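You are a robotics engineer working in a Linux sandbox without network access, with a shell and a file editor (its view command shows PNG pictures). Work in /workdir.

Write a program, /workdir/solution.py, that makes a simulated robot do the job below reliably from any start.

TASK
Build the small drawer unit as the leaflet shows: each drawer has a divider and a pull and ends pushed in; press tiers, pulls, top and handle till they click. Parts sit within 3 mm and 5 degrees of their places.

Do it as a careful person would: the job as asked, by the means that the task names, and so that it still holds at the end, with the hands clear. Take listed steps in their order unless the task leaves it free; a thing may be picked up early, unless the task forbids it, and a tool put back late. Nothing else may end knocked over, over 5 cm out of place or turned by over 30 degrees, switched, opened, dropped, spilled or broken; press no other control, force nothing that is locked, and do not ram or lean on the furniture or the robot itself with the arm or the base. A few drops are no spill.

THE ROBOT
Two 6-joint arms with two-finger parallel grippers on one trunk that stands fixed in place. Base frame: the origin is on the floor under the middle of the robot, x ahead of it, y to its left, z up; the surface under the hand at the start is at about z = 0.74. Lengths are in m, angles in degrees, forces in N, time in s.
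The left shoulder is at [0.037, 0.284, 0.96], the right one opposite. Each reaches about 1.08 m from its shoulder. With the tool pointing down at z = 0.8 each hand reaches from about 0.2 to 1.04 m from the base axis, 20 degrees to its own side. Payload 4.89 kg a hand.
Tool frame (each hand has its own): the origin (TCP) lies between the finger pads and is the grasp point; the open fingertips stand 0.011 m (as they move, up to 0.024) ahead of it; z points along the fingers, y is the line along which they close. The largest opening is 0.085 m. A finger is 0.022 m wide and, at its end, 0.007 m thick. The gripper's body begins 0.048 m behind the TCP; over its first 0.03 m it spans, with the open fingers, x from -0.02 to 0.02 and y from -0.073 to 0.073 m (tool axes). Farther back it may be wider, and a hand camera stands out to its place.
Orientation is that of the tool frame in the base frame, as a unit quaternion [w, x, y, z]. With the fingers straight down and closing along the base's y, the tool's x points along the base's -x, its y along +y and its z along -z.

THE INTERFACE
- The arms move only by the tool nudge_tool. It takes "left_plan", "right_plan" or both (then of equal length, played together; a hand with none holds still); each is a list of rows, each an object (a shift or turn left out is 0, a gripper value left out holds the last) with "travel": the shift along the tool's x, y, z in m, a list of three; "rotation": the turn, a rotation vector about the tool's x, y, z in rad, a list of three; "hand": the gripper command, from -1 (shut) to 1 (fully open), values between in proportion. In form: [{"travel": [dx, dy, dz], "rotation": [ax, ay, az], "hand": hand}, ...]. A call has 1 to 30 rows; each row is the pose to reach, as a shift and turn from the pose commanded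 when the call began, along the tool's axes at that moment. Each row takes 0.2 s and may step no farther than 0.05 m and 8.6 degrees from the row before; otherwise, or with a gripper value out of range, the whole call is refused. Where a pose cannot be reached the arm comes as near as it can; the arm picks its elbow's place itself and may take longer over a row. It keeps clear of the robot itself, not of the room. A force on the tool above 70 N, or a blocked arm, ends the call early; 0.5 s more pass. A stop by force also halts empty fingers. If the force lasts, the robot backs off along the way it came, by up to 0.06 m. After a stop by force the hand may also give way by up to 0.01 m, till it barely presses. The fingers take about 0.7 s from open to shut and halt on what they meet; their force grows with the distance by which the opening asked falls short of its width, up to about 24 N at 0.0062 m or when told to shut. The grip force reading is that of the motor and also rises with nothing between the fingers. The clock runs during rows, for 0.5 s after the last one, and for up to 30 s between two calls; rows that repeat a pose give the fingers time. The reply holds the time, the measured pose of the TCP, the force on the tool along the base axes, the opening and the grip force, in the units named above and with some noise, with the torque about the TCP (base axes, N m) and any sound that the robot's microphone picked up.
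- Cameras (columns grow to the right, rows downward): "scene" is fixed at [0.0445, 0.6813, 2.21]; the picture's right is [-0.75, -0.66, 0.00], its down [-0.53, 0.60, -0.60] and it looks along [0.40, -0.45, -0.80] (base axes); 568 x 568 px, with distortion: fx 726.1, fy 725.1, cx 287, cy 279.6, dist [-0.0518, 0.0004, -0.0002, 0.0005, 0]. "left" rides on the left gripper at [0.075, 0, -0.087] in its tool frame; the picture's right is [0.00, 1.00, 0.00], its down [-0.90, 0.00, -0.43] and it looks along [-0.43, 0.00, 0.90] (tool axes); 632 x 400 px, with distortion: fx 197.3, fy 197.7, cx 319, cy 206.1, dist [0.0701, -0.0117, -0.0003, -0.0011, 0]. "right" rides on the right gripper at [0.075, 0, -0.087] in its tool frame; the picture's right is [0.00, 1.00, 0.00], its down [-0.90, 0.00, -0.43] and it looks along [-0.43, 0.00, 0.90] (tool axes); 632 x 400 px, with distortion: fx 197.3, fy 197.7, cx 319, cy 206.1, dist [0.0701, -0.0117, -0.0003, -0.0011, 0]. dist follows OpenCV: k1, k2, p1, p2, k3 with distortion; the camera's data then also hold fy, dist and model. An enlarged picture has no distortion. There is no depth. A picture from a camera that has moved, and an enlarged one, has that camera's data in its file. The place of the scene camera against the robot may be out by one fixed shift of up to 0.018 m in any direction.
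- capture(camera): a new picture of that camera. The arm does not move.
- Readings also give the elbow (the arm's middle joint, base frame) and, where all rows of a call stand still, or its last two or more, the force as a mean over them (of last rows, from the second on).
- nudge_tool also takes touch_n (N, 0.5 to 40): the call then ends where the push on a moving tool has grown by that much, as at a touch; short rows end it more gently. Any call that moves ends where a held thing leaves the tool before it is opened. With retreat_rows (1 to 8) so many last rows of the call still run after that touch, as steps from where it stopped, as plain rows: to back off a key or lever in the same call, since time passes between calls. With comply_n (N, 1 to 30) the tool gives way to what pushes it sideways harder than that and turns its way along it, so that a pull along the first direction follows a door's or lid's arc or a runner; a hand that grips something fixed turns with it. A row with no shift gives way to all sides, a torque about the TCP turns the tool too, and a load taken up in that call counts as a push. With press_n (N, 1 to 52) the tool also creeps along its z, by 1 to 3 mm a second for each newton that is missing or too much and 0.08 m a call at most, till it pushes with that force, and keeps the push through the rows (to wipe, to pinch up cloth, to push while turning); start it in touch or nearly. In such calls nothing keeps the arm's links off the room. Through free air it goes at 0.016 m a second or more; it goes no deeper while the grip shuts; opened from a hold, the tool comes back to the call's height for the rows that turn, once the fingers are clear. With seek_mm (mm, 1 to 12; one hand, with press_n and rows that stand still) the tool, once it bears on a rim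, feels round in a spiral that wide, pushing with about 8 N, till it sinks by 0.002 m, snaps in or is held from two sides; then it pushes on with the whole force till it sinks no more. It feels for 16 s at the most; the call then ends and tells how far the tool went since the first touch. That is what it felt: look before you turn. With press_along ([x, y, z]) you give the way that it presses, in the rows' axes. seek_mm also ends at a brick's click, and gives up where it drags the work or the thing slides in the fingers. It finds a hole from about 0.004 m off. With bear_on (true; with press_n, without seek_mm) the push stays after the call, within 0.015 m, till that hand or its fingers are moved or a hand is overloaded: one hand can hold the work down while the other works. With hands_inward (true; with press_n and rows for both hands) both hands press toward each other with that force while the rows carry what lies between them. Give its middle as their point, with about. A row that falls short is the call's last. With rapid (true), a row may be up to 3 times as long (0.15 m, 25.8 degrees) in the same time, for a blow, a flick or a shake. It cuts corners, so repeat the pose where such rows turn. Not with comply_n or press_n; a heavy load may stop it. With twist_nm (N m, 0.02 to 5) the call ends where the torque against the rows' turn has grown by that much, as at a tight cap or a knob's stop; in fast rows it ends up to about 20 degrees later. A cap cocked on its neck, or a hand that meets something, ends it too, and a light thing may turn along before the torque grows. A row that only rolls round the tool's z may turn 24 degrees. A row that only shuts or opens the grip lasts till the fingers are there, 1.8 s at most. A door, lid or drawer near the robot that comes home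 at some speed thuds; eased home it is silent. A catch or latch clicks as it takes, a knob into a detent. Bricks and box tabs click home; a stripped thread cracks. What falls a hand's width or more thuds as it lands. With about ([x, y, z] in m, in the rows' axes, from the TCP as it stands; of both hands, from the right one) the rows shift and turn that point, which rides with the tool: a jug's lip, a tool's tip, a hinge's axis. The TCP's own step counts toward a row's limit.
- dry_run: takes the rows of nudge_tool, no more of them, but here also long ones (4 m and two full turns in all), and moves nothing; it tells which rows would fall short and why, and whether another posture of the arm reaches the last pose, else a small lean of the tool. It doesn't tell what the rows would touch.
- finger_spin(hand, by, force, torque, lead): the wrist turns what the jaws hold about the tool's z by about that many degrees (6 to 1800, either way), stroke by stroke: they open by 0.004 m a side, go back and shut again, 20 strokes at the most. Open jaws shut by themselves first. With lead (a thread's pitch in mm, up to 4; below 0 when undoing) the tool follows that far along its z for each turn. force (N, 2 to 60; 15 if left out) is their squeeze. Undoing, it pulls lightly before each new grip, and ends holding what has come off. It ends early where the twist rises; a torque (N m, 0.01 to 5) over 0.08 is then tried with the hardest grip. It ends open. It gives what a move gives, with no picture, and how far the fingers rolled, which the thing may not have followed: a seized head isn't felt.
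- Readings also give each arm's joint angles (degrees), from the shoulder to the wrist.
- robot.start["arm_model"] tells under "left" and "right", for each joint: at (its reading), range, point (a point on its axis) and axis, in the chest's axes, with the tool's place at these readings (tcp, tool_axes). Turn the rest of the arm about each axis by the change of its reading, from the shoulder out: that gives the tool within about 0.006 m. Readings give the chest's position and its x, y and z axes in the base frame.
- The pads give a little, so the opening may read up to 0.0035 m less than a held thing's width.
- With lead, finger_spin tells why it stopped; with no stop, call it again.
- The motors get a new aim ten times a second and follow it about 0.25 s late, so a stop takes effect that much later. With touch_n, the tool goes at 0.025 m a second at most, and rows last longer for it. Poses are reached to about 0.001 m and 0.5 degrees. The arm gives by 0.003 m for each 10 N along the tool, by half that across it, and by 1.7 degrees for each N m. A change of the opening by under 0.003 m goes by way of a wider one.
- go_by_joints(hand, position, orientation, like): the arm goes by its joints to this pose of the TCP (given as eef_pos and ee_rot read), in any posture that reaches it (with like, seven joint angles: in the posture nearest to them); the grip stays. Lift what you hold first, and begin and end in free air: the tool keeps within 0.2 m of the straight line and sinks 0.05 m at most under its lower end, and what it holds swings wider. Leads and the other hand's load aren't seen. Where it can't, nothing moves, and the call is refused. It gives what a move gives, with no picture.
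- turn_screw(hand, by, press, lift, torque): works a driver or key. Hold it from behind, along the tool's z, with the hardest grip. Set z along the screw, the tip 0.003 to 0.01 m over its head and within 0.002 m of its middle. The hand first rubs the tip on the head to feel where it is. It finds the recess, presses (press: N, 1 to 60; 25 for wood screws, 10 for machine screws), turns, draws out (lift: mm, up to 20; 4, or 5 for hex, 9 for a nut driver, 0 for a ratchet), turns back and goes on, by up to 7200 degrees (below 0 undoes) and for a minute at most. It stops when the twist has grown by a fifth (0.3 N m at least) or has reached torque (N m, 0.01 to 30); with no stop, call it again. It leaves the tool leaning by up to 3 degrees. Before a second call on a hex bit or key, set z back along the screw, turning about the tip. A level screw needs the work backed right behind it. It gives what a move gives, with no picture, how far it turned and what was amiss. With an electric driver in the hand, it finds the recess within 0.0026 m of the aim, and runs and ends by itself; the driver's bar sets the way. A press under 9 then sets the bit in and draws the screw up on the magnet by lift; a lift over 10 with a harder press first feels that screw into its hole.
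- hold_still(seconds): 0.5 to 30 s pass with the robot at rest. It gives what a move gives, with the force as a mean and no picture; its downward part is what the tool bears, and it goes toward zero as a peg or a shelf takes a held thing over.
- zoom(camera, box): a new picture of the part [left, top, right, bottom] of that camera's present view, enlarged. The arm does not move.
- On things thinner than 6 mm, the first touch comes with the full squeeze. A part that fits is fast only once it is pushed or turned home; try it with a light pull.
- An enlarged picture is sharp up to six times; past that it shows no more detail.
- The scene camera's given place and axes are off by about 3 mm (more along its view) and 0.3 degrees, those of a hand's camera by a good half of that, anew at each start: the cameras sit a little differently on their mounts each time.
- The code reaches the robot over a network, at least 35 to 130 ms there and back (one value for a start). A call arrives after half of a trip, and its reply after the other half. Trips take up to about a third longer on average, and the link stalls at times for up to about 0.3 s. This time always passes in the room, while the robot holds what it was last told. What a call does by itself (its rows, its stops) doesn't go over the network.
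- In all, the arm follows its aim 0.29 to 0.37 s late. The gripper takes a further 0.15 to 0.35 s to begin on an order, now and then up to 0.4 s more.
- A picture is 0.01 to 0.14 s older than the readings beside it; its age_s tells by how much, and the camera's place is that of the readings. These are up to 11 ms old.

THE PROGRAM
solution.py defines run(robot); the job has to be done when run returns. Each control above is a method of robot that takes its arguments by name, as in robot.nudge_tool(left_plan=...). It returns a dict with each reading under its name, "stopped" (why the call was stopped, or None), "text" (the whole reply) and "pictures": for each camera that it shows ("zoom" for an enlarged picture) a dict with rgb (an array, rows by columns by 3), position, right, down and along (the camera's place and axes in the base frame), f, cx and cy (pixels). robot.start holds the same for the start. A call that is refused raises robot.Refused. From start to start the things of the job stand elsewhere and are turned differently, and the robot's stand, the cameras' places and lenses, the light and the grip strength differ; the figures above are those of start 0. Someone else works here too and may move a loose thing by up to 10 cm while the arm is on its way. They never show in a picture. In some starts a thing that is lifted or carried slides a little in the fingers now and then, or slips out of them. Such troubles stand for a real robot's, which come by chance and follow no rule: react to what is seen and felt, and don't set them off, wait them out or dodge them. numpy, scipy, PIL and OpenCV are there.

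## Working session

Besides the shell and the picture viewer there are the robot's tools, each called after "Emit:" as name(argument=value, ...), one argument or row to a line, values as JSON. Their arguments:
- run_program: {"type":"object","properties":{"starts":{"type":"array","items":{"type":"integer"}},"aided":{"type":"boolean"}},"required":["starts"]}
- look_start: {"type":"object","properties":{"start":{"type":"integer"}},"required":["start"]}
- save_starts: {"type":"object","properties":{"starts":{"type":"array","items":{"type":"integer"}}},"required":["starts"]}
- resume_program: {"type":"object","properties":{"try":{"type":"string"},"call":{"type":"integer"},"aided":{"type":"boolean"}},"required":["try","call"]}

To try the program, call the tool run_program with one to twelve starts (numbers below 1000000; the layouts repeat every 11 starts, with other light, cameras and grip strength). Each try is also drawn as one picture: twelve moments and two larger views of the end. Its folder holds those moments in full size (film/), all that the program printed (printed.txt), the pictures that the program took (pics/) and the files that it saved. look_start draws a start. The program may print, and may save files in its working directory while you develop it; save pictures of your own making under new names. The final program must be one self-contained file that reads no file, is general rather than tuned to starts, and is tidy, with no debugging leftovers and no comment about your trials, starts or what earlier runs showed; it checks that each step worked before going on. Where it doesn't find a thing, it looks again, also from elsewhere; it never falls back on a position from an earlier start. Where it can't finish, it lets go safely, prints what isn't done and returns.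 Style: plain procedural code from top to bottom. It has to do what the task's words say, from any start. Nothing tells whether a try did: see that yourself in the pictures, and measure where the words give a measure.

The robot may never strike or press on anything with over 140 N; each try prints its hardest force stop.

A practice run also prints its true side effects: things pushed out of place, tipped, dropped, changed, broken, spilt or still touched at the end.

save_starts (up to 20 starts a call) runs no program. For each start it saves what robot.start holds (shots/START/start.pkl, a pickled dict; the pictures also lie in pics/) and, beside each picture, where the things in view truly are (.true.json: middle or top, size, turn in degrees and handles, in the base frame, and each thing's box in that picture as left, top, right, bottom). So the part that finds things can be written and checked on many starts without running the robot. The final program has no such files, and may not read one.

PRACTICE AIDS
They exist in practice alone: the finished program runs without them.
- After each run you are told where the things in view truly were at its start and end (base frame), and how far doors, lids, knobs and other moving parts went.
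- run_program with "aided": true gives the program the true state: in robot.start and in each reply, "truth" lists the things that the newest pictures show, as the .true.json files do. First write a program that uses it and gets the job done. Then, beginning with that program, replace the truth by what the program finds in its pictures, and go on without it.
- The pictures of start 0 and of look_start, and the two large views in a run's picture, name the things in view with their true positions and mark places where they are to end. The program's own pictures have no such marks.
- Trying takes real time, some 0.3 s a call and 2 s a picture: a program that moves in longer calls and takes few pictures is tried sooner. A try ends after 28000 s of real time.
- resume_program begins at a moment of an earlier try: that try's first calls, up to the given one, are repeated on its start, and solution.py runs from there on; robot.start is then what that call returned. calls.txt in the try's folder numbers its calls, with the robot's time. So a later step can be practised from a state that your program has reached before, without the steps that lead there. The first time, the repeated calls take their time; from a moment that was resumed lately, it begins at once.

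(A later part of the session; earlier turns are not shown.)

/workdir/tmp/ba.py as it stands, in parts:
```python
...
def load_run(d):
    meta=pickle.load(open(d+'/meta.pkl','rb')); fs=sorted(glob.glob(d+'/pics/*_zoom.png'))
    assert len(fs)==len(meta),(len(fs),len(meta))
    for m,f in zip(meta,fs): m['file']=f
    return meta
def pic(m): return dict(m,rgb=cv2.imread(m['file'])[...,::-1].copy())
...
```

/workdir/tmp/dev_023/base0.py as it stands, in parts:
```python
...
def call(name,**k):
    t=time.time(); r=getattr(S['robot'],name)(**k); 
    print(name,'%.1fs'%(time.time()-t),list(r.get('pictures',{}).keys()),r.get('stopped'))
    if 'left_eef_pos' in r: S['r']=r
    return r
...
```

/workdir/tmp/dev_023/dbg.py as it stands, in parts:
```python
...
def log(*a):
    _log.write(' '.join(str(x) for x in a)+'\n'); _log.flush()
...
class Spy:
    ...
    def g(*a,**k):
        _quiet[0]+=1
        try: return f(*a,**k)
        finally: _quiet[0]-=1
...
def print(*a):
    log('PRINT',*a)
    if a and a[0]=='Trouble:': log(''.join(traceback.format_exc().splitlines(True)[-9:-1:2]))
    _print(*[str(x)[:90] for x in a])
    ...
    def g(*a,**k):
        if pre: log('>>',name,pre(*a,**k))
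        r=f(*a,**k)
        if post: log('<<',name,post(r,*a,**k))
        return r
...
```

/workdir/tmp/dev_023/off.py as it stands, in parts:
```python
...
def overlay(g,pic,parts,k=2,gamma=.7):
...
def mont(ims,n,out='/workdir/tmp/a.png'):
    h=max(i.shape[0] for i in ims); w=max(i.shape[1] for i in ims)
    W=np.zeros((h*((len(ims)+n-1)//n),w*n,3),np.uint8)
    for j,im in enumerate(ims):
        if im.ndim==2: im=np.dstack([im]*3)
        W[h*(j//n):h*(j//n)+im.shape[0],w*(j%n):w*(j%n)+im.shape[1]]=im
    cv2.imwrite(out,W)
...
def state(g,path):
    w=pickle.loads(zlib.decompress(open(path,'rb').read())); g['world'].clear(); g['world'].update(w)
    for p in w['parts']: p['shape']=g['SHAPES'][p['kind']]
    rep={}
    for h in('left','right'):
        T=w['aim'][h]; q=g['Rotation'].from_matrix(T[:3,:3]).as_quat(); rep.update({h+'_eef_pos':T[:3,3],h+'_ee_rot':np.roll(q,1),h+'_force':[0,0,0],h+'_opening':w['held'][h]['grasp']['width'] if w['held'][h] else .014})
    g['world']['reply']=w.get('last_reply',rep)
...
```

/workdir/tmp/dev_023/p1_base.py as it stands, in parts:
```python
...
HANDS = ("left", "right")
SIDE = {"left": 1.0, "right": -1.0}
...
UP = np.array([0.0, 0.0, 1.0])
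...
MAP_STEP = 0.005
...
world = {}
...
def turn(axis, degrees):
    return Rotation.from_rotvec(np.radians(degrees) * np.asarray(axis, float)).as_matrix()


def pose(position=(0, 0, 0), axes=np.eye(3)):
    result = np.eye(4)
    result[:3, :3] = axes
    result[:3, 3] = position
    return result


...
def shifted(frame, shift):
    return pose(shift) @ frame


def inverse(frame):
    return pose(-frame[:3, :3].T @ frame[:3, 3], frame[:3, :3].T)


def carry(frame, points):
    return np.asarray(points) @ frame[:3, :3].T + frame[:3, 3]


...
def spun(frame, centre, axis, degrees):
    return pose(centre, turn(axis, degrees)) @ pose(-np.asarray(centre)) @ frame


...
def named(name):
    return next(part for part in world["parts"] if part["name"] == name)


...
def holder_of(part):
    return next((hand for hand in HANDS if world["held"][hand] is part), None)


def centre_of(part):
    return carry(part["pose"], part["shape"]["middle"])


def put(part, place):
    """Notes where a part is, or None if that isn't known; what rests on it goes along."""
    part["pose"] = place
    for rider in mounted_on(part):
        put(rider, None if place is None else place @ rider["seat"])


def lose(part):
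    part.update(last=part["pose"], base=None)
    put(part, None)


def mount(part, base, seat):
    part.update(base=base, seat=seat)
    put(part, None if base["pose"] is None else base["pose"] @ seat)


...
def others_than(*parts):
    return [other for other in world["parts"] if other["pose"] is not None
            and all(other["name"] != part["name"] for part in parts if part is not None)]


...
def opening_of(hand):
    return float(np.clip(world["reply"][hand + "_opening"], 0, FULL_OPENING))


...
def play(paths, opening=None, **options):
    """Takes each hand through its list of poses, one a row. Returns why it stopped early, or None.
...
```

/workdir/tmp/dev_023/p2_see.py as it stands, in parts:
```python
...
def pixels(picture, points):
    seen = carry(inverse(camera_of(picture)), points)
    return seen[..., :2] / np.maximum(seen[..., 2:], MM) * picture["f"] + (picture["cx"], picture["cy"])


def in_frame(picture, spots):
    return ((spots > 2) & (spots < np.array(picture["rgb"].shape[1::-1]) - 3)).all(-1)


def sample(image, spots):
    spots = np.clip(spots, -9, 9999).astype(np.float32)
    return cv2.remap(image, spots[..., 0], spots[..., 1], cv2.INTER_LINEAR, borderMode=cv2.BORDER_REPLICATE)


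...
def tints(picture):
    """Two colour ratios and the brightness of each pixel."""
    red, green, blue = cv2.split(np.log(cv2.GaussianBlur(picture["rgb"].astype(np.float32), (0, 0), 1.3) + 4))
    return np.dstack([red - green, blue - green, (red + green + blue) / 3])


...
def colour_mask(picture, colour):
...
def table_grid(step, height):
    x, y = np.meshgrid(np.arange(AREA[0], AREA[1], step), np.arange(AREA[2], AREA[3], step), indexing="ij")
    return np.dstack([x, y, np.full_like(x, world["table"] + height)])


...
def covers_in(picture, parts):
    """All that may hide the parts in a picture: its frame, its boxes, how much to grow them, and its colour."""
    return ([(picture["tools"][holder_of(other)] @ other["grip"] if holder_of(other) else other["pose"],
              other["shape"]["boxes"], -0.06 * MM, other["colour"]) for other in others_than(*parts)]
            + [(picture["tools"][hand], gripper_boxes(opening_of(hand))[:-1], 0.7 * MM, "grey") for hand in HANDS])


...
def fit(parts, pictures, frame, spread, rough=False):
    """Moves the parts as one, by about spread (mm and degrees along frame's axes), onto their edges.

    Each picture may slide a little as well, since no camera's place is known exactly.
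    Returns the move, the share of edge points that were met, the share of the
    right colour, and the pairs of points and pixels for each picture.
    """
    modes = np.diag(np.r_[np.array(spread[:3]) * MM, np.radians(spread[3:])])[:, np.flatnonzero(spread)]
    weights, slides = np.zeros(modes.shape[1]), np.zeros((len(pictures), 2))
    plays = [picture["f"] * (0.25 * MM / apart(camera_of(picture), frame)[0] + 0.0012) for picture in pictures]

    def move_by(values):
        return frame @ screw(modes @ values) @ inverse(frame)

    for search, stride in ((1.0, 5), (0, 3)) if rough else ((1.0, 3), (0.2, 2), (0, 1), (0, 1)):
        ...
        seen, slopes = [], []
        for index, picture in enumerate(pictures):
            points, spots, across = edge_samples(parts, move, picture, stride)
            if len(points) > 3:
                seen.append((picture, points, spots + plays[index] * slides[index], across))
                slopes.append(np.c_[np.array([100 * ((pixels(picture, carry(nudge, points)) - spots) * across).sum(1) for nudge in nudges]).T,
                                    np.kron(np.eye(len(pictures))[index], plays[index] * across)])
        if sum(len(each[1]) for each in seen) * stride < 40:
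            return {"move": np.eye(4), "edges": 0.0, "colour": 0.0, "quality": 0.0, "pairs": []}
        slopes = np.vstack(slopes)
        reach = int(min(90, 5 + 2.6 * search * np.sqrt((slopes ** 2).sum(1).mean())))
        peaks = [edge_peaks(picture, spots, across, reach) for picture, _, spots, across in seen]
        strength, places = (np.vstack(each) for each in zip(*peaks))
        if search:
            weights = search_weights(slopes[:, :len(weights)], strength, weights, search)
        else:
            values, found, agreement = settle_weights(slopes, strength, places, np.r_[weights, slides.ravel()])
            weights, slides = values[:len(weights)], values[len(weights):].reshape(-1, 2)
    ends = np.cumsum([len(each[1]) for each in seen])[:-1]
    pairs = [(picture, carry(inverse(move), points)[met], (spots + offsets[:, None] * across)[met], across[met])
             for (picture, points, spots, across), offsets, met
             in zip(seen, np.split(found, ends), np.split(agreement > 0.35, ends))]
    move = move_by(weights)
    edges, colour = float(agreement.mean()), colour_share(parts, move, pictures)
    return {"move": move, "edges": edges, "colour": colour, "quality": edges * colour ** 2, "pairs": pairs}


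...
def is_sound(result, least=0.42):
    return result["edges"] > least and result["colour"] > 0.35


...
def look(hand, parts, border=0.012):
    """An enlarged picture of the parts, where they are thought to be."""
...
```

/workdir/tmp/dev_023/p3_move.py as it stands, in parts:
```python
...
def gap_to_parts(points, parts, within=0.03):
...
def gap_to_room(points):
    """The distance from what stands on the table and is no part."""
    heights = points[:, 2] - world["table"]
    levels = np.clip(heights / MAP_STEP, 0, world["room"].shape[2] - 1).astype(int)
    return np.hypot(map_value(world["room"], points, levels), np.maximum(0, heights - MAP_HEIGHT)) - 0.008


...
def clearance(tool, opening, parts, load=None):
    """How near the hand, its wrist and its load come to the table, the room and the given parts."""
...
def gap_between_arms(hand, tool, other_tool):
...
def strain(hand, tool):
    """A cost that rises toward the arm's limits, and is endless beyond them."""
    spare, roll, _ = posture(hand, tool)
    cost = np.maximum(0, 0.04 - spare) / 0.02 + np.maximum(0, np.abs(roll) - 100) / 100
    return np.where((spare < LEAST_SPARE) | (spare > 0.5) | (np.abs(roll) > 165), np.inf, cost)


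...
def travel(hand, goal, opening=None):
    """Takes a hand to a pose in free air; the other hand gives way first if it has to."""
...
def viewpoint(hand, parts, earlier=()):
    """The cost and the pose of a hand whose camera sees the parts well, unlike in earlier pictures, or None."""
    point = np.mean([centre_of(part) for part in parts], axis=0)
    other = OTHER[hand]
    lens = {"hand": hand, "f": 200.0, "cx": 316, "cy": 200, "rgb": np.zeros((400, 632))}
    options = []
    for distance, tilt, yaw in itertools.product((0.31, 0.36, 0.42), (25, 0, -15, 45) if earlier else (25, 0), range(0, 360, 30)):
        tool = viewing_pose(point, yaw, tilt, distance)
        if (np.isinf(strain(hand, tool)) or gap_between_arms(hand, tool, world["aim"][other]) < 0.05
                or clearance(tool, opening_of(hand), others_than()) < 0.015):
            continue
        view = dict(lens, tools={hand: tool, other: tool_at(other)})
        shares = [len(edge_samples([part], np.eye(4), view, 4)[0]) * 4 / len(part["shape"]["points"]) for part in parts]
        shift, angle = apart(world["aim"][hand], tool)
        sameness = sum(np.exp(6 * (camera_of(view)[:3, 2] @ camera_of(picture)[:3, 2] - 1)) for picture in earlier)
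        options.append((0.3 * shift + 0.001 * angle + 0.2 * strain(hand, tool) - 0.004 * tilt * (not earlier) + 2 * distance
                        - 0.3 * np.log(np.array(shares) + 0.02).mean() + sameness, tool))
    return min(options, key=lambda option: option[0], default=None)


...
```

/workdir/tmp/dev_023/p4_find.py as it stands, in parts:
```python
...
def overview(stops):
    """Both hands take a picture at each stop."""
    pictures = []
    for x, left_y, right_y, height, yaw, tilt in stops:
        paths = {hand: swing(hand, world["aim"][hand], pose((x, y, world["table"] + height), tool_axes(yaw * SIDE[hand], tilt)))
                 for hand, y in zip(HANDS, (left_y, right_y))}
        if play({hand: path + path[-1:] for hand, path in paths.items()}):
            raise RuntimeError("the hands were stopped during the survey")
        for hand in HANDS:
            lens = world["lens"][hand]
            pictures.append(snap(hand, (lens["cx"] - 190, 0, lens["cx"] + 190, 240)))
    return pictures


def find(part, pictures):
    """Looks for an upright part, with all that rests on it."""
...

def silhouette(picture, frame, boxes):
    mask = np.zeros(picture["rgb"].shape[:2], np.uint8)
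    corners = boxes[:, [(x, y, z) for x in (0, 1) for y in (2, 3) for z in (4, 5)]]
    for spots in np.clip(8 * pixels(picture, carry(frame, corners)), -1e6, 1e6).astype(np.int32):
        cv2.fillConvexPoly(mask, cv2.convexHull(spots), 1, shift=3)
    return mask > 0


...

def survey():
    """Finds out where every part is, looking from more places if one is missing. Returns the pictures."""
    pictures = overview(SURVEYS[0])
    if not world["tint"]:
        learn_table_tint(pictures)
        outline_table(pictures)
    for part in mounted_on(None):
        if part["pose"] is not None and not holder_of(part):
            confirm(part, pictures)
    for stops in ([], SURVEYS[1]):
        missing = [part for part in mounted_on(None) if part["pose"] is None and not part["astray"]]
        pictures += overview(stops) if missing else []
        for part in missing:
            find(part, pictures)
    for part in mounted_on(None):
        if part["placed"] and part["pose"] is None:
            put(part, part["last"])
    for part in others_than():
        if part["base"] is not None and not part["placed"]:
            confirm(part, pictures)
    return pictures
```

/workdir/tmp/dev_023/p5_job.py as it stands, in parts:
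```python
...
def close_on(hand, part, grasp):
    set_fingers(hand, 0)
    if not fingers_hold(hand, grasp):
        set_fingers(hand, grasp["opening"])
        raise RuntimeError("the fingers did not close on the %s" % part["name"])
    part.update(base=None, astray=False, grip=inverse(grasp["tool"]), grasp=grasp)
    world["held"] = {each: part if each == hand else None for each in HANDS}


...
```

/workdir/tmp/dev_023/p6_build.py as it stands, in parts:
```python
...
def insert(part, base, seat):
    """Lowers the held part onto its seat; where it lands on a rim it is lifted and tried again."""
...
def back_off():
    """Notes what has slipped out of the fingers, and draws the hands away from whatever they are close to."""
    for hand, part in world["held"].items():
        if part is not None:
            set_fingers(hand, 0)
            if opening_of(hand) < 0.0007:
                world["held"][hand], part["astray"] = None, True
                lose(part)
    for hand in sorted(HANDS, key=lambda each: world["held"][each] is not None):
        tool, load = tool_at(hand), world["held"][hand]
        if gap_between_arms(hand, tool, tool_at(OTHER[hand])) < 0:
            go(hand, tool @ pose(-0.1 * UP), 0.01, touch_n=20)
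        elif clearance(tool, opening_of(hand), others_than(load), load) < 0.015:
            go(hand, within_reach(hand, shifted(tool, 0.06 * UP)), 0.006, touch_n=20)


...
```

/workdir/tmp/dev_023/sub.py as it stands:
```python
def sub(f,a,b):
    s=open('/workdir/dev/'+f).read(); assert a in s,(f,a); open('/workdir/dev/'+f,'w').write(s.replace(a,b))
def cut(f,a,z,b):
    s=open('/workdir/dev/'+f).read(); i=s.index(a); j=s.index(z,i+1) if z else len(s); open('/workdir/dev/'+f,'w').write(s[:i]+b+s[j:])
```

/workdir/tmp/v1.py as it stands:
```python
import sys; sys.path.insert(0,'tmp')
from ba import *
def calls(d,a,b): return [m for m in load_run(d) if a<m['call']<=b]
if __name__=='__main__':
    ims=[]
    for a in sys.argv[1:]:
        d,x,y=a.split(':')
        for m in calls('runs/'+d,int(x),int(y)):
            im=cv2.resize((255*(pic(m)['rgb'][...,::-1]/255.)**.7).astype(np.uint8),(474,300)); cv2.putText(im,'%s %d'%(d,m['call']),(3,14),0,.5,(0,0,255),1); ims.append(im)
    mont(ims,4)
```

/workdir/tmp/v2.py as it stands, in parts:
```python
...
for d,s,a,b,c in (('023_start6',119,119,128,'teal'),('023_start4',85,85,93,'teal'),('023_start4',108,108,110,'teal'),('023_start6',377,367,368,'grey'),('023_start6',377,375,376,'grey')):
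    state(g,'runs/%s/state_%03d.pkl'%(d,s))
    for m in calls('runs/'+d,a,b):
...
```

View /workdir/tmp/a.png

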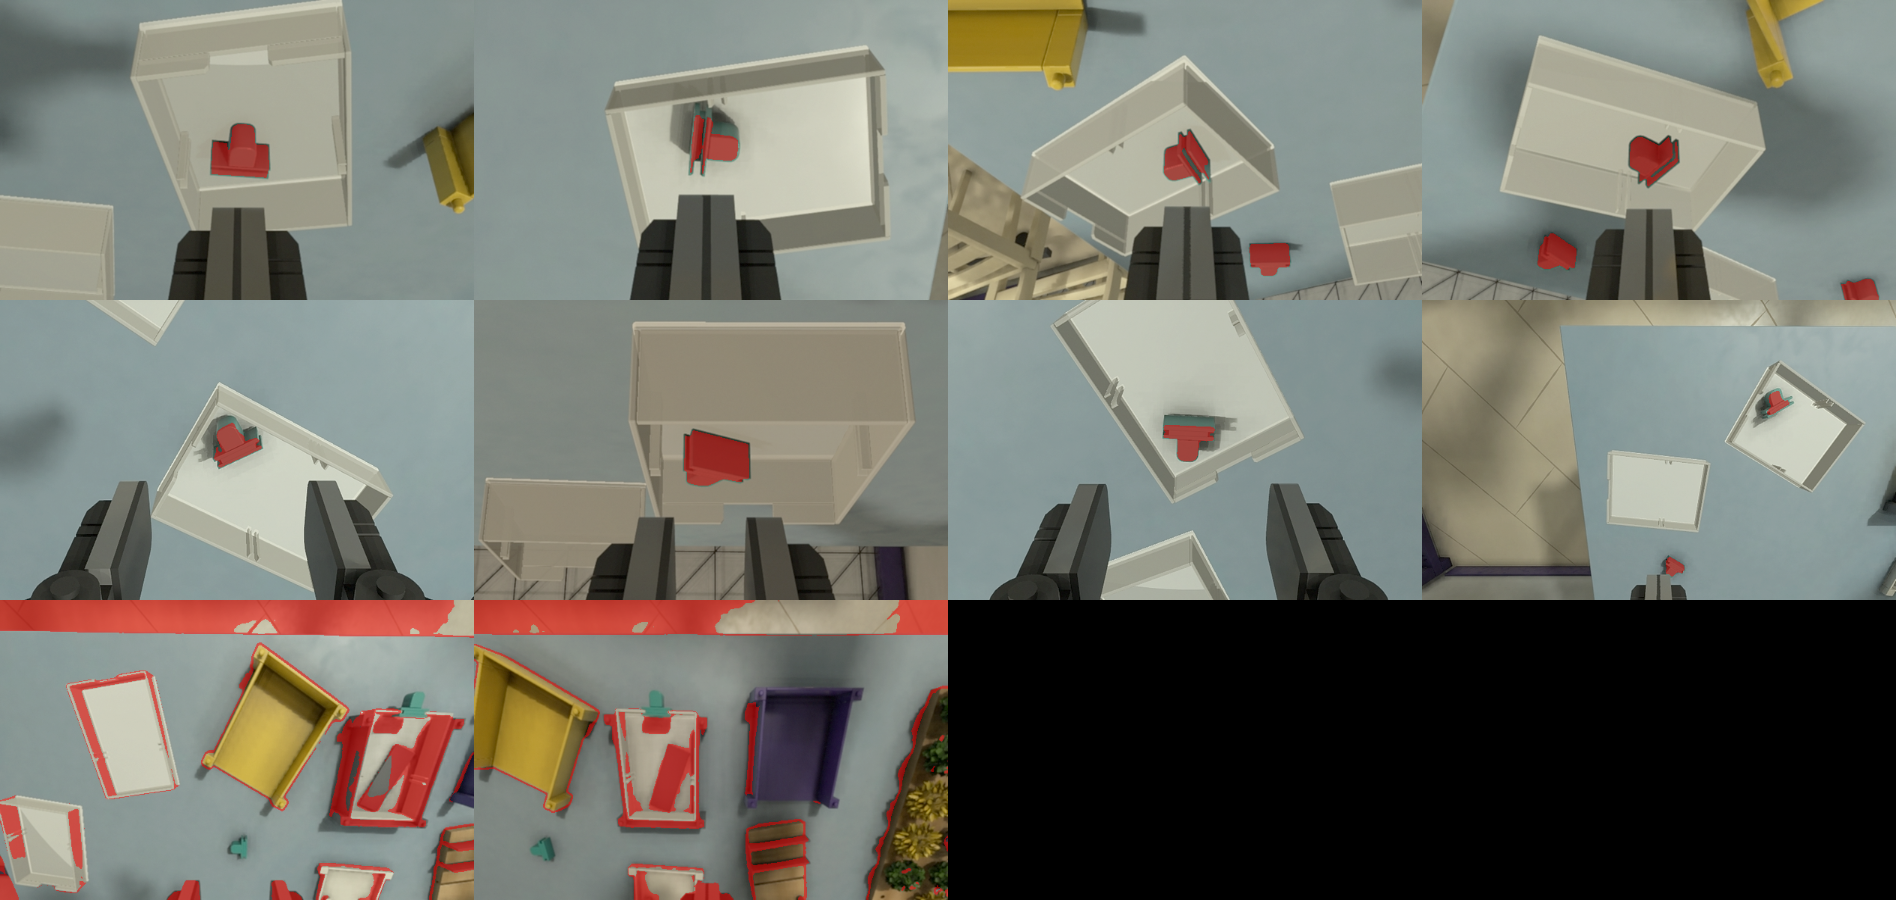

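```bash
cd /workdir && for d in runs/01[5-9]* runs/02[0-2]*; do awk -v d=$d '/>> pick_up/{p=$0} /STOP:.*left the tool/{print d, substr(p,12,40), $1,$2,$3,$4,$5,$6} /has left the fingers|not seen in the fingers/{print d, substr(p,12,40), $0}' $d/log.txt; done | cut -c1-170; python tmp/sum.py 019 020 021 022 | grep -E "^##|SLID" | cut -c1-230 | grep -B1 SLID | grep -v "^--"
```

```text
runs/021_start15 ('purple tier', 'left', 'tilt', 0, 'w',  #99 t246.4 l[12] [709.0, 71.7, 855.1]
runs/021_start15 ('drawer 1', 'right', 'tilt', 0, 'w', 2. #134 t331.6 l[16] [751.6, -87.1, 871.4]
runs/022_start25 ('pull 3', 'right', 'tilt', 0, 'w', 24.0 #142 t321.7 r[16] [669.4, -201.3, 876.7]
runs/022_start25 ('pull 1', 'right', 'tilt', 25, 'w', 24. #240 t544.7 r[18] [636.5, 19.0, 923.8]
## 020_start11 == end real 1432
@133 pull [pull 1 r t0 w24] n2 e0.46 c0.54  SLID[-0.2, 0.2, 0.1, -0.72, -3.44, 0.27] SEEK snap off[-0.8, -0.1, 1.7, -0.4, -0.21, 0.07]
@211 pull [pull 3 r t20 w24] n2 e0.26 c0.37  SLID[0.1, 0.5, 0.4, 1.58, 0.18, 1.63] pop SEEK SLID[-0.9, 0.6, 1.3, 1.35, 1.57, 0.55] snap SEEK !Trouble: the pull 3 is not seen on its seat lost[]
@302 handle [handle l t0 w10.6] n3 e0.54 c0.76  SLID[-0.1, 0.5, -3.0, 0.68, 7.04, -0.25] SEEK SLID[-0.8, 0.2, -2.3, 0.3, 4.16, 0.21] SEEK snap SEEK off[2.6, -0.5, 2.5, -0.68, -0.99, 0.42] out[0.5, 9.1, 2.9]
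## 020_start13 == end real 1969
@68 divider [divider 1 l t0 w2.9] n3 e0.30 c0.64  SEEK SLID[2.3, -0.0, -2.9, -0.21, -4.82, 0.09] SEEK SLID[-7.3, 0.0, -5.7, 0.13, 16.64, 0.12] SEEK ok
@156 divider [divider 2 l t5 w2.9] n3 e0.52 c0.55  SEEK SLID[2.0, -0.1, -1.6, -0.17, -10.02, 0.09] SEEK SLID[-0.6, 0.0, -3.2, 0.27, -3.58, 0.22] SEEK off[-0.3, -0.1, 2.0, -1.09, -0.14, -0.47]
@232 pull [pull 3 r t15 w24] n1 e0.23 c0.39  SLID[-1.3, 0.4, -0.6, 1.13, 2.45, 0.61] snap off[1.5, -0.2, 0.2, 0.36, -1.25, 0.13]
@247 divider [divider 3 l t10 w2.9] n7 e0.24 c0.66  SEEK SLID[-2.0, -0.3, -1.4, -0.27, 7.41, 0.4] SEEK SLID[-5.3, -0.1, -1.3, 0.5, 15.59, 0.43] SEEK SLID[-13.4, -0.5, -1.7, -0.08, 34.74, 0.56] SEEK SLID[-16.5, -0.3, -1.1, 0.12, 42
## 021_start14 == end real 1376
@231 divider [divider 3 l t0 w2.9] n10 e0.59 c0.73  SLID[-0.1, -0.7, 0.4, -1.73, -0.39, 0.08] SLID[-0.1, -0.7, 0.4, -1.91, -0.55, 0.11] SLID[-0.1, -0.7, 0.5, -1.84, -0.5, 0.04] SLID[-0.1, -0.7, 0.5, -1.98, -0.51, 0.11] off[-0.2, 0
@307 handle [handle l t5 w71.4] n2 e0.54 c0.73  SLID[1.3, 0.1, 0.8, 0.31, -1.84, 0.46] snap off[0.6, -1.4, 0.2, -2.55, 0.44, 0.28] out[0.6, 1.5, 1.3]
## 021_start15 == end real 1956
@180 divider [divider 1 l t0 w2.9] n12 e0.47 c0.69  SLID[-0.2, 0.3, -0.4, 0.51, -1.52, -0.2] SLID[-0.2, 0.2, -0.4, 0.45, -1.72, -0.05] SLID[-0.1, 0.3, -0.8, 0.49, -1.65, -0.08] SLID[-0.2, 0.3, -0.3, 0.55, -1.55, -0.09] !Trouble: t
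@251 divider n12 e0.51 c0.68  SLID[-1.0, 0.3, -0.3, 0.49, -1.53, -0.02] SLID[-0.6, 0.3, 0.1, 0.49, -1.53, -0.12] off[0.8, 0.8, -1.4, 0.35, 0.3, 0.27]
@355 divider [divider 3 l t15 w2.9] n12 e0.58 c0.81  SLID[0.1, -0.2, 0.8, -1.02, 3.29, -0.08] SLID[0.4, -0.3, 0.9, -1.3, 3.57, -0.15] SLID[0.6, -0.2, 0.9, -1.29, 3.64, -0.21] SLID[0.4, -0.3, 0.6, -1.35, 3.28, -0.36] SLID[0.6, -0.2
@426 divider n12 e0.52 c0.74  SLID[5.8, -0.1, 4.4, -0.25, -1.83, 0.25] SLID[6.1, 0.0, 4.3, -0.13, -0.92, -0.01] SLID[6.5, -0.0, 4.4, -0.23, -2.27, 0.05] SLID[6.4, 0.0, 3.8, -0.25, -0.48, -0.06] SLID[6.8, 0.0, 3.4, -0.3, -0.8, -0.0
@491 divider n12 e0.58 c0.80  SLID[1.6, -0.7, -0.7, -1.86, -1.87, -0.22] !Trouble: the divider 3 does not go onto its seat !Not done: divider, top tray, handle
## 021_start17 == end real 1316
@342 handle [handle l t10 w71.4] n1 e0.25 c0.70  SLID[0.1, 0.1, -0.9, -0.39, -1.92, -0.3] snap ok out[0.5, 0.5, 0.6] !Done. 
## 021_start18 == end real 1189
@257 handle [handle l t15 w71.4] n2 e0.56 c0.64  SLID[1.3, 0.1, 0.7, 0.2, -2.08, 0.3] snap SEEK off[0.2, 0.8, 0.4, 1.89, -0.28, 0.3] out[1.3, 0.4, 0.3]
## 021_start19 == end real 2085
@65 pull [pull 1 r t0 w24] n1 e0.61 c0.48  SLID[-0.2, 0.1, 3.5, 0.41, 0.02, 0.27] snap ok
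@168 divider [divider 2 l t0 w2.9] n12 e0.59 c0.69  SLID[0.5, 0.2, -2.8, 1.25, -1.78, 0.2] SLID[0.3, 0.2, -2.6, 1.43, -2.15, 0.28] SLID[-0.0, 0.1, -2.7, 1.32, -1.75, 0.35] SLID[-0.1, 0.1, -2.8, 1.48, -1.93, 0.44] !Trouble: the div
@239 divider n12 e0.57 c0.68  SLID[0.1, 0.0, -2.6, 1.24, -1.53, 0.59] SLID[0.1, 0.1, -3.2, 1.36, -1.81, 0.5] SLID[0.5, 0.2, -2.5, 1.4, -1.6, 0.27] SLID[0.5, 0.2, -2.2, 1.38, -1.65, 0.33] SLID[0.5, 0.2, -2.5, 1.4, -1.67, 0.23] SLID
@304 divider n12 e0.58 c0.67  SLID[0.6, 0.1, -2.2, 1.41, -1.57, 0.42] SLID[0.6, 0.1, -2.4, 1.34, -1.6, 0.43] SLID[0.5, 0.2, -2.1, 1.45, -1.57, 0.38] SLID[0.5, 0.2, -2.3, 1.41, -1.55, 0.35] SLID[0.6, 0.2, -2.3, 1.49, -1.52, 0.32] !
@369 divider n12 e0.58 c0.70  SLID[0.5, 0.1, -1.9, 1.34, -1.62, 0.49] SLID[0.3, 0.2, -1.9, 1.36, -1.74, 0.31] SLID[0.3, 0.3, -2.1, 1.37, -1.74, 0.2] SLID[0.3, 0.2, -2.3, 1.39, -1.79, 0.23] SLID[0.4, 0.2, -2.0, 1.4, -1.68, 0.24] SL
@434 divider n12 e0.57 c0.70  SLID[0.7, 0.2, -1.9, 1.4, -1.73, 0.35] SLID[0.4, 0.2, -2.1, 1.38, -1.55, 0.32] SLID[-0.2, 0.1, -2.1, 1.38, -1.71, 0.4] SLID[0.3, 0.2, -1.7, 1.43, -1.72, 0.34] SLID[-0.1, 0.1, -2.4, 1.28, -1.66, 0.45] 
@499 divider n12 e0.59 c0.71  SLID[0.4, 0.0, -1.6, 1.27, -1.92, 0.52] SLID[0.6, 0.1, -1.9, 1.38, -1.73, 0.45] SLID[0.5, 0.2, -2.1, 1.4, -1.6, 0.32] SLID[0.4, 0.2, -1.9, 1.39, -1.6, 0.36] !Trouble: the divider 2 does not go onto it
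## 022_start15 == end real 2084
@21 grey tier [yellow tier l t0 w3] n1 e0.73 c0.90  down[720, 285] SLID[0.5, -0.1, 2.7, 0.39, 1.04, 0.18]
@33 grey tier [grey tier r t0 w3] n1 e0.44 c0.81  down[740, -30] SLID[-1.2, 0.2, 13.0, 0.29, 5.37, -0.18]
@77 divider [divider 2 l t0 w2.9] n8 e0.56 c0.63  SLID[-0.9, 0.0, 0.2, 0.13, -2.0, -0.07] SLID[-0.9, 0.0, -0.1, 0.11, -2.69, -0.04] off[0.3, 1.1, 0.7, 2.2, 0.15, 0.07]
@205 drawer n2 e0.22 c0.57  SLID[1.2, -0.0, 3.4, 0.61, -1.88, -0.1] ok
@233 divider [divider 1 l t0 w2.9] n1 e0.58 c0.69  SLID[-0.3, -0.1, 0.7, -0.15, 1.52, -0.02] ok
@273 drawer [drawer 2 r t0 w2.4] n2 e0.21 c0.61  SLID[0.2, -0.0, 3.6, 0.53, 0.13, -0.09] ok
@376 handle [handle l t20 w71.4] n14 e0.56 c0.57  SLID[1.4, -0.1, 1.0, 0.27, -2.1, 0.23] SLID[1.1, -0.2, 1.3, 0.2, -1.97, 0.31] SLID[1.1, -0.2, 1.3, 0.16, -1.9, 0.3] SLID[1.1, -0.2, 1.3, 0.16, -1.97, 0.28] SLID[1.2, -0.2, 1.2, 0.1
@454 handle n14 e0.09 c0.00  SLID[0.9, -0.3, 1.7, -0.66, -3.68, -0.45] SLID[1.0, -0.1, 1.2, 0.07, -3.2, 0.08] SLID[1.1, -0.2, 1.1, -0.15, -2.43, -0.05] SLID[1.2, -0.2, 1.2, -0.13, -2.84, -0.1] SLID[1.2, -0.2, 1.1, -0.07, -2.98, 0.
## 022_start19 == end real 1247
@260 handle [handle l t20 w71.4] n3 e0.49 c0.51  SLID[2.1, -0.3, 0.5, -0.8, -3.28, -0.48] snap off[0.3, -0.9, 1.2, -0.36, -0.15, 0.12] out[1.3, 1.2, 0.9]
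## 022_start21 == end real 1230
@62 pull [pull 2 r t0 w24] n1 e0.61 c0.45  SLID[0.5, 0.1, 2.6, 0.43, -1.06, 0.31] snap ok
@267 handle [handle l t5 w71.4] n2 e0.57 c0.57  SLID[1.4, 0.1, 3.0, 0.3, -1.85, 0.62] snap off[0.5, -1.1, -0.1, -2.07, 0.14, -0.24] out[1.1, 0.8, 1.0]
## 022_start23 == end real 1309
@80 divider [divider 1 l t0 w2.9] n3 e0.62 c0.68  SLID[0.2, 0.1, -0.7, 0.22, -2.15, 0.1] ok
@287 handle [handle l t10 w71.4] n2 e0.64 c0.61  SLID[-0.4, 0.3, 0.2, 0.39, -2.73, 0.06] snap ok out[0.9, 0.7, 1.1]
## 022_start24 == end real 1291
@260 handle [handle l t15 w71.4] n2 e0.57 c0.61  SLID[0.9, -0.2, -0.0, -0.22, -2.55, -0.36] snap ok out[2.3, 3.8, 1.0]
## 022_start25 == end real 1569
@78 divider [divider 1 l t0 w2.9] n1 e0.59 c0.73  SLID[0.7, 0.1, -0.9, 0.18, -1.71, 0.09] off[0.5, 0.6, 0.3, 1.9, 0.01, -0.1]
## 022_start27 == end real 1316
@241 top tray [top tray l t0 w3] n1 e0.62 c0.59  SLID[1.0, -0.4, 2.9, -1.84, -0.71, -0.01] off[0.4, -0.1, 2.0, 0.07, 0.04, -0.0] PRESS snap ok
```

```bash
cd /workdir && grep -n "fell short\|during the survey" -B7 runs/023_start4/log.txt | cut -c1-220; grep -h "STOP" runs/023*/log.txt | grep -v "changed by as" | cut -c1-240 | head
```

```text
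825-#516 t1581.9 r[8] [899.4, -268.6, 944.5] F[-0.6, -0.8, 0.4] o34.6   
826-#518 t1587.5 l[16] [869.6, -95.7, 864.7] F[-0.7, -0.8, -0.9] o14.1   
827-<< likely_spots [[870.0, -320.0, 753.0], [785.0, -370.0, 933.0], [835.0, -240.0, 933.0]]
828-  fit75 pull 1 ['r', 'r', 'r', 'l'] e0.28 c0.69 [69, 99, 92, 11] [0.0, 0.0, -0.0, -0.0, -0.0, -0.0]
829-<< fit_freely (0.13, 0.2753646893811577)
830-#520 t1604.2 l[8] [767.7, -125.0, 1070.9] F[0.1, -0.2, -0.6] o14.1   
831-#522 t1607.8 l[12] [674.7, -222.9, 1025.9] F[0.3, 0.3, -0.2] o14.1   
832:PRINT Trouble: the left hand was stopped on its way: the arm fell short
--
2009->> take_stock None
2010-#1218 t3849.9 l[3] [599.9, 399.9, 1059.6] F[-1.1, -0.2, 0.3] o14.1   
2011-#1219 t3852.8 r[10] [599.8, -398.6, 1060.5] F[0.1, 1.0, 0.1] o34.7   
2012->> survey 
2013-#1220 t3855.5 l[10] [775.4, 361.5, 1022.3] F[0.2, -0.2, -0.0] o14.1 r[10] [772.3, -158.9, 1023.5] F[0.5, 0.5, 0.0] o34.7   
2014-#1223 t3857.7 l[6] [895.1, 362.2, 1022.2] F[0.2, 0.0, 0.1] o14.1 r[6] [898.6, -160.1, 1018.6] F[0.7, 0.3, 0.2] o34.7   
2015-#1226 t3860.5 l[9] [896.7, 99.5, 1018.4] F[-0.0, -0.4, 0.3] o14.1 r[9] [894.5, -422.3, 1012.9] F[0.0, -0.4, -0.0] o34.7   
2016:PRINT Trouble: the hands were stopped during the survey
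```

```bash
cd /workdir && cat > tmp/ed.py <<'E'
import sys; sys.path.insert(0,'dev')
from sub import *
sub('p2_see.py','''    Returns the move, the share of edge points that were met, the share of the
    right colour, and the pairs of points and pixels for each picture.
''','''    Returns the move, the share of edge points that were met, by how many these
    outweigh the rest, the share of the right colour, and the pairs of points
    and pixels for each picture.
''')
sub('p2_see.py','''"edges": 0.0, "colour": 0.0, "quality": 0.0, "pairs": []}''','''"edges": 0.0, "gain": 0.0, "colour": 0.0, "quality": 0.0, "pairs": []}''')
sub('p2_see.py','''    return {"move": move, "edges": edges, "colour": colour, "quality": edges * colour ** 2, "pairs": pairs}''',
'''    return {"move": move, "edges": edges, "gain": (edges - 0.4) * stride * len(agreement), "colour": colour,
            "quality": edges * colour ** 2, "pairs": pairs}''')
cut('p4_find.py','def silhouette(','def survey(','''def paint(image, picture, frame, boxes, value):
    corners = boxes[:, [(x, y, z) for x in (0, 1) for y in (2, 3) for z in (4, 5)]]
    for spots in np.clip(8 * pixels(picture, carry(frame, corners)), -1e6, 1e6).astype(np.int32):
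        cv2.fillConvexPoly(image, cv2.convexHull(spots), value, shift=3)
    return image


def evidence(picture, part):
    """A picture at half its size that holds 1 where only the part explains a colour, -1 where it isn't, 0 where it may hide."""
    bare, other_colour, like_colour, white_floor = range(4)
    blocks = []
    for frame, boxes, _, colour in covers_in(picture, [part]):
        alike = colour == part["colour"] or {colour, part["colour"]} in ({"white", "grey"}, {"wood", "yellow"})
        for box in boxes:
            floor = min(box[1] - box[0], box[3] - box[2]) > 0.07 and box[5] < 0.02 and frame[2, 2] > 0.99
            label = like_colour if alike else bare if floor else other_colour
            if floor and (colour, part["colour"]) == ("white", "grey"):
                label = white_floor
            blocks.append((carry(frame, box.reshape(3, 2).T)[:, 2].max(), frame, box + 0.002 * np.tile((-1, 1), 3), label))
    labels = np.zeros(picture["rgb"].shape[:2], np.uint8)
    for _, frame, box, label in sorted(blocks, key=lambda block: block[0]):
        paint(labels, picture, frame, box[None], label)
    shown, light = 2 * colour_mask(picture, part["colour"]) - 1, tints(picture)[..., 2]
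    lit = cv2.dilate(light * (labels == white_floor), np.ones((int(0.15 * picture["f"]),) * 2, np.uint8))
    values = np.choose(labels, [shown, np.maximum(shown, 0), 0 * shown, np.clip((lit - light - 0.5) / 0.25, -1, 1)])
    return {"hand": picture["hand"], "tools": picture["tools"], "rgb": cv2.pyrDown(values),
            "f": picture["f"] / 2, "cx": picture["cx"] / 2, "cy": picture["cy"] / 2}


def gap_to_all(points, part):
    """How far points are from whatever the part could rest on."""
    return np.minimum(np.minimum(points[:, 2] - world["table"], gap_to_room(points) + 0.008),
                      gap_to_parts(points, others_than(part), 0.08))


def likely_spots(part, views):
    """Points at which all views show the part's colour, the likeliest first; it most likely fell where it was carried."""
    size = np.linalg.norm(part["shape"]["high"] - part["shape"]["low"])
    heights, levels = np.arange(0.003, 0.2, 0.007), []
    for height in heights:
        ground = table_grid(MAP_STEP, height)
        total, count = 0, 0
        for view in views:
            spots = pixels(view, ground)
            total, count = total + in_frame(view, spots) * sample(view["rgb"], spots), count + in_frame(view, spots)
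        level = (world["margin"] > 0) * np.maximum(0, total / (count + 1)) ** 2
        points = ground[level > 0]
        level[level > 0] *= (gap_to_all(points, part) < size / 3) * np.where(gap_to_room(points) > -0.006, 1, 0.1)
        levels.append(level)
    field = ndimage.gaussian_filter(np.dstack(levels), (size / 6 / MAP_STEP, size / 6 / MAP_STEP, 0.8))
    if part["last"] is not None:
        trail = np.linspace(part["taken_at"], carry(part["last"], part["shape"]["middle"]), 20)
        away = np.linalg.norm((ground[:, :, None] - trail)[..., :2], axis=3).min(2)
        field *= 0.15 + 0.85 * np.exp(-(away[..., None] / 0.1) ** 2)
    found = []
    while len(found) < 4 and field.max() > 0.002:
        i, j, k = np.unravel_index(field.argmax(), field.shape)
        found.append(table_grid(MAP_STEP, heights[k])[i, j])
        field[np.linalg.norm((ground - found[-1])[..., :2], axis=2) < size / 2 + 0.02] = 0
    return found


def match_outlines(part, views, spot):
    """Poses near the spot, in any turn, at which the part's outline covers its colour best, the best first."""
    shape, rng = part["shape"], world["rng"]

    def tried(axes, middle):
        place = pose(middle - axes @ shape["middle"], axes)
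        place = shifted(place, max(0, world["table"] - carry(place, shape["boxes"].reshape(-1, 3, 2).mean(2))[:, 2].min()) * UP)
        masks = [paint(np.zeros(view["rgb"].shape, np.uint8), view, place, shape["boxes"], 1) for view in views]
        return sum(view["rgb"][mask > 0].sum() / view["f"] ** 2 for view, mask in zip(views, masks)), place

    def improved(best, shift, swing, count):
        for scale in np.geomspace(1, 0.25, count):
            step = scale * rng.standard_normal(6) * (rng.random(6) < 0.6)
            best = max(best, tried(Rotation.from_rotvec(np.radians(swing) * step[3:]).as_matrix() @ best[1][:3, :3],
                                   carry(best[1], shape["middle"]) + shift * step[:3]), key=lambda each: each[0])
        return best

    turns = [turn(UP, yaw) @ turn(axis, angle) for yaw in range(0, 360, 20)
             for axis, angle in (((1, 0, 0), 0), ((1, 0, 0), 90), ((1, 0, 0), 180), ((1, 0, 0), 270), ((0, 1, 0), 90))]
    found = [tried(axes, spot) for axes in turns + list(Rotation.random(200, 0).as_matrix())]
    for keep, shift, swing, count in ((40, 0.008, 14, 40), (10, 0.004, 8, 150)):
        found = [improved(each, shift, swing, count) for each in sorted(found, key=lambda each: -each[0])[:keep]]
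    return [place for _, place in sorted(found, key=lambda each: -each[0])]


def fit_freely(part, pictures, poses):
    """Of the poses and their half turns, each fitted in every way, the one that explains most edges, and its fit."""
    def fitted(place, shift, swing, rough):
        result = fit([dict(part, pose=place)], pictures, pose(carry(place, part["shape"]["middle"])), [shift] * 3 + [swing] * 3, rough)
        return result["move"] @ place, result

    def half_turns(place):
        return [place] + [spun(place, carry(place, part["shape"]["middle"]), axis, 180) for axis in place[:3, :3].T]

    def worst_first(options):
        return sorted(options, key=lambda option: option[1]["gain"])

    swing = 5 if part["kind"] == "pull" else 3
    ranked = worst_first(fitted(each, 3, swing, True) for place in poses[:6] for each in half_turns(place))
    best = worst_first(fitted(place, 1.5, swing / 2, False) for place, _ in ranked[-4:])[-1]
    return worst_first(fitted(place, 1.5, swing / 2, False) for place in half_turns(best[0]))[-1]


def look_around(part, spot):
    """Pictures of a spot from four sides."""
    marker, pictures = dict(part, pose=pose(spot - part["shape"]["middle"])), []
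    for _ in range(4):
        options = [(viewpoint(hand, [marker], pictures), hand) for hand in HANDS]
        if any(view for view, _ in options):
            (_, tool), hand = min((option for option in options if option[0]), key=lambda option: option[0][0])
            travel(hand, tool)
            pictures.append(look(hand, [marker], 0.045))
    return pictures


def recognise(part, spot, pictures, far_views):
    """Notes how the part lies, and in which other part if any, if the pictures show it near the spot."""
    views = [evidence(picture, part) for picture in pictures]
    spot = min(likely_spots(part, views + far_views) or [spot], key=lambda each: np.linalg.norm(each - spot))
    place, result = fit_freely(part, pictures, match_outlines(part, views, spot))
    if (not is_sound(result, 0.5) or result["gain"] < 0.05 * len(part["shape"]["points"])
            or not -0.004 < gap_to_all(carry(place, part["shape"]["skin"]), part).min() < 0.006):
        return
    part["astray"] = True
    put(part, place)
    for other in sorted(others_than(part), key=lambda other: other["pose"][2, 3]):
        inside = np.abs(carry(inverse(other["pose"]), centre_of(part))[:2]) < 0.9 * other["shape"]["high"][:2]
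        if other["kind"] in ("tier", "drawer", "tray") and inside.all() and other["pose"][2, 3] < centre_of(part)[2] - 0.002:
            mount(part, other, inverse(other["pose"]) @ place)


def hunt(part, pictures):
    """Looks closely wherever a missing part's colour shows; the part may lie in any way."""
    far_views = [evidence(picture, part) for picture in pictures]
    for spot in likely_spots(part, far_views):
        if part["pose"] is None:
            recognise(part, spot, look_around(part, spot), far_views)


''')
sub('p1_base.py','''    part.update(last=part["pose"], base=None)
''','''    part.update(last=part["pose"], base=None, taken_at=part["taken_at"] if holder_of(part) else centre_of(part))
''')
sub('p5_job.py','''    part.update(base=None, astray=False, grip=inverse(grasp["tool"]), grasp=grasp)''','''    part.update(base=None, astray=False, grip=inverse(grasp["tool"]), grasp=grasp, taken_at=centre_of(part))''')
sub('p6_build.py','''                world["held"][hand], part["astray"] = None, True
                lose(part)
''','''                lose(part)
                world["held"][hand], part["astray"] = None, True
''')
sub('p4_find.py','''        if play({hand: path + path[-1:] for hand, path in paths.items()}):
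''','''        if play({hand: path + path[-1:] for hand, path in paths.items()}) and world["reply"]["stopped"]:
''')
sub('p3_move.py','''        if (np.isinf(strain(hand, tool)) or gap_between_arms(hand, tool, world["aim"][other]) < 0.05
                or clearance(tool, opening_of(hand), others_than()) < 0.015):''','''        if (np.isinf(strain(hand, tool)) or SIDE[hand] * tool[1, 3] < -0.18 or gap_between_arms(hand, tool, world["aim"][other]) < 0.05
                or clearance(tool, opening_of(hand), others_than()) < 0.015):''')
E
python tmp/ed.py; cat > tmp/hu.py <<'E'
# replays hunts offline: hu.py run [call...]
import sys,re,time; sys.path.insert(0,'tmp')
from v1 import *
def hunts(d):
    L=open(d+'/log.txt').read().split('\n'); out=[]
    for i,l in enumerate(L):
        m=re.match(r'== state (\d+) hunt (.*) real',l)
        if m: out.append((int(m[1]),m[2],next((x for x in L[i:] if x.startswith('<< hunt')),'')))
    return out
def setup(d,c,name):
    state(g,d+'/state_%03d.pkl'%c); part=named(name); M=load_run(d)
    far=[m for m in M if m['call']<=c and abs(m['f']/world['lens'][m['hand']]['f']-1.66)<.03 and m['call']>c-30][-8:]
    close=[m for m in M if m['call']>c][:4]
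    part.setdefault('taken_at',carry(part['last'],part['shape']['middle']))
    return part,[pic(m) for m in far],[pic(m) for m in close]
def evim(v): return np.uint8(127+127*np.clip(v['rgb'],-1,1))
if __name__=='__main__':
  ims=[]
  for a in sys.argv[1:]:
    d,cs=a.split(':'); d='runs/'+d
    for c,name,was in hunts(d):
        if cs and str(c) not in cs.split(','): continue
        t=time.time(); part,far,close=setup(d,c,name); fv=[evidence(p,part) for p in far]; sp=likely_spots(part,fv)
        print(d,c,name,len(far),np.round(np.array(sp)*1000).tolist(),was[was.find('TRUE'):][:70])
        ff=g['fit_freely']
        def spy(*a):
            r=ff(*a); T=r[0]; print('   e%.2f c%.2f gain %.0f/%d'%(r[1]['edges'],r[1]['colour'],r[1]['gain'],len(part['shape']['points'])),np.round(carry(T,part['shape']['middle'])*1000,1),'up',np.round(T[2,:3],2),'gap %.1f'%(1000*gap_to_all(carry(T,part['shape']['skin']),part).min()))
            ims.extend([cv2.resize(overlay(g,p,[dict(part,pose=T)],1),(474,297)) for p in close[:2]]+[cv2.resize(evim(evidence(p,part)),(474,297)) for p in close[:2]]); return r
        g['fit_freely']=spy; recognise(part,sp[0],close,fv); g['fit_freely']=ff
        print('   ->',part['pose'] is not None,part['base'] and part['base']['name'],'%.0fs'%(time.time()-t))
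  mont(ims,4)
E
python tmp/hu.py 023_start1:99 023_start3:190 023_start4:85,199,251 023_start6:119,212,305,377
```

```text
runs/023_start1 99 drawer 3 0 [] TRUE', [('frosted drawer', [883.0, -189.0, 758.0], [90.0, 126.0, 36.0]Traceback (most recent call last):
  File "/workdir/tmp/hu.py", line 29, in <module>
    g['fit_freely']=spy; recognise(part,sp[0],close,fv); g['fit_freely']=ff
                                        ~~^^^
IndexError: list index out of range
```

```bash
cd /workdir && python - <<'E'
s=open('tmp/hu.py').read()
s=s.replace("""far=[m for m in M if m['call']<=c and abs(m['f']/world['lens'][m['hand']]['f']-1.66)<.03 and m['call']>c-30][-8:]""","""far=[m for m in M if m['call']<=c and abs(m['f']/M[0]['f']-1)<.06][-8:]""")
open('tmp/hu.py','w').write(s)
E
python tmp/hu.py 023_start1:99 023_start3:190 023_start4:85,199,251 023_start6:119,212,305,377
```

```text
runs/023_start1 99 drawer 3 8 [[850.0, -170.0, 750.0], [945.0, -200.0, 743.0], [1020.0, -270.0, 813.0], [1015.0, -70.0, 820.0]] TRUE', [('frosted drawer', [883.0, -189.0, 758.0], [90.0, 126.0, 36.0]
   e0.73 c0.99 gain 680/1084 [ 883.5 -188.9  757.7] up [ 0. -0.  1.] gap -0.1
   -> True None 21s
runs/023_start3 190 drawer 3 8 [[795.0, -240.0, 742.0], [1020.0, -145.0, 833.0], [765.0, -335.0, 756.0], [995.0, -45.0, 889.0]] TRUE', [('frosted drawer', [790.0, -259.0, 758.0], [90.0, 126.0, 36.0]
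   e0.76 c0.95 gain 756/1084 [ 789.6 -258.4  757.6] up [-0.  0.  1.] gap 0.6
   -> True None 19s
runs/023_start4 85 pull 1 8 [[675.0, -45.0, 743.0]] TRUE', [('drawer pull', [671.0, -279.0, 752.0], [32.0, 24.0, 18.0])])
   e0.00 c0.00 gain 0/756 [680.  -40.  756.6] up [0. 0. 1.] gap -0.7
   -> False None 10s
runs/023_start4 199 pull 1 8 [[735.0, 340.0, 743.0], [900.0, 540.0, 897.0], [670.0, 235.0, 743.0], [775.0, 15.0, 771.0]] TRUE', [('drawer pull', [834.0, -218.0, 752.0], [32.0, 24.0, 18.0])])
   e0.00 c0.00 gain 0/756 [735.  340.  742.6] up [0. 0. 1.] gap -6.0
   -> False None 10s
runs/023_start4 251 pull 1 8 [[635.0, 435.0, 743.0], [665.0, 405.0, 883.0], [685.0, -280.0, 743.0], [860.0, -30.0, 743.0]] e
   e0.00 c0.00 gain 0/756 [635.  435.  742.6] up [0. 0. 1.] gap -6.0
   -> False None 11s
runs/023_start6 119 pull 1 8 [[730.0, -295.0, 743.0]] TRUE', [('drawer pull', [727.0, -297.0, 752.0], [32.0, 24.0, 18.0])])
   e0.40 c0.48 gain 2/756 [ 723.9 -297.4  748.4] up [-0.02  1.    0.02] gap -2.7
   -> False None 17s
runs/023_start6 212 pull 1 8 [[875.0, -180.0, 743.0]] TRUE', [('drawer pull', [868.0, -180.0, 749.0], [32.0, 24.0, 18.0])])
   e0.59 c0.74 gain 326/756 [ 869.  -179.6  748.8] up [ 0.   -0.01 -1.  ] gap 0.1
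   -> True None 16s
runs/023_start6 305 pull 1 8 [[875.0, -180.0, 743.0]] TRUE', [('drawer pull', [869.0, -178.0, 749.0], [32.0, 24.0, 18.0])])
   e0.59 c0.74 gain 324/756 [ 869.9 -178.2  748.5] up [ 0.   -0.01 -1.  ] gap -0.2
   -> True None 18s
runs/023_start6 377 divider 3 8 [[770.0, 40.0, 750.0], [690.0, 40.0, 743.0], [1085.0, 450.0, 813.0], [1160.0, 470.0, 757.0]] TRUE', [])
   e0.00 c0.00 gain 0/388 [755.   45.  763.6] up [0. 0. 1.] gap 3.6
   -> False None 11s
```

```bash
cd /workdir && cat > tmp/c3.py <<'E'
import sys; sys.path.insert(0,'tmp')
from v1 import *
for d in sorted(glob.glob('runs/022*')+glob.glob('runs/023*')):
    state(g,d+'/state_021.pkl' if glob.glob(d+'/state_021.pkl') else sorted(glob.glob(d+'/state_*.pkl'))[1]); M=load_run(d)[:14]; T=[];P=[]
    for m in M:
        p=pic(m); v=tints(p)-world['tint'][p['hand']]
        G=table_grid(.005,0); ok=(world['margin']>.03)&(world['room'][...,0]>.03); pts=G[ok]; pts=pts[gap_to_parts(pts,others_than(),.06)>.05]
        uv=pixels(p,pts); uv=uv[in_frame(p,uv)]
        if len(uv): 
            x=sample(v.astype(np.float32),uv[None])[0]; T.append(x[np.abs(x[:,1])<.25])
        for q in world['parts']:
            if q['kind']=='pull' and q['pose'] is not None:
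                uv=pixels(p,carry(q['pose'],[(0,-4e-3,.018),(0,7e-3,.018)])); uv=uv[in_frame(p,uv)]
                if len(uv): P.append(sample(v.astype(np.float32),uv[None])[0])
    T=np.vstack(T);P=np.vstack(P); print(d[5:],'table r',np.round(np.percentile(T[:,0],[.1,1,50,99]),2),'pull top r',np.round(np.percentile(P[:,0],[10,50,90,100]),2),'b',np.round(np.median(P[:,1]),2))
E
python tmp/c3.py
```

```text
022_start15 table r [-0.04 -0.03 -0.01  0.16] pull top r [-0.82 -0.77 -0.59 -0.55] b -0.15
022_start19 table r [-0.04 -0.03 -0.01  0.02] pull top r [-0.85 -0.78 -0.64 -0.5 ] b -0.15
022_start21 table r [-0.04 -0.04 -0.01  0.03] pull top r [-0.83 -0.67 -0.5  -0.07] b -0.15
022_start23 table r [-0.05 -0.04 -0.01  0.06] pull top r [-0.82 -0.79 -0.6  -0.49] b -0.15
022_start24 table r [-0.04 -0.03 -0.    0.05] pull top r [-0.83 -0.79 -0.73 -0.7 ] b -0.15
022_start25 table r [-0.04 -0.03 -0.01  0.17] pull top r [-0.85 -0.79 -0.63 -0.6 ] b -0.15
022_start26 table r [-0.04 -0.03 -0.01  0.17] pull top r [-0.82 -0.76 -0.6  -0.57] b -0.15
022_start27 table r [-0.04 -0.04 -0.    0.16] pull top r [-0.85 -0.8  -0.72 -0.63] b -0.15
023_start1 table r [-0.04 -0.04 -0.01  0.05] pull top r [-0.81 -0.77 -0.6   0.14] b -0.15
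023_start3 table r [-0.04 -0.04 -0.01  0.16] pull top r [-0.85 -0.8  -0.67 -0.62] b -0.15
023_start4 table r [-0.04 -0.03 -0.01  0.17] pull top r [-0.82 -0.78 -0.61 -0.57] b -0.15
023_start6 table r [-0.04 -0.03 -0.01  0.15] pull top r [-0.86 -0.79 -0.7  -0.54] b -0.15
```

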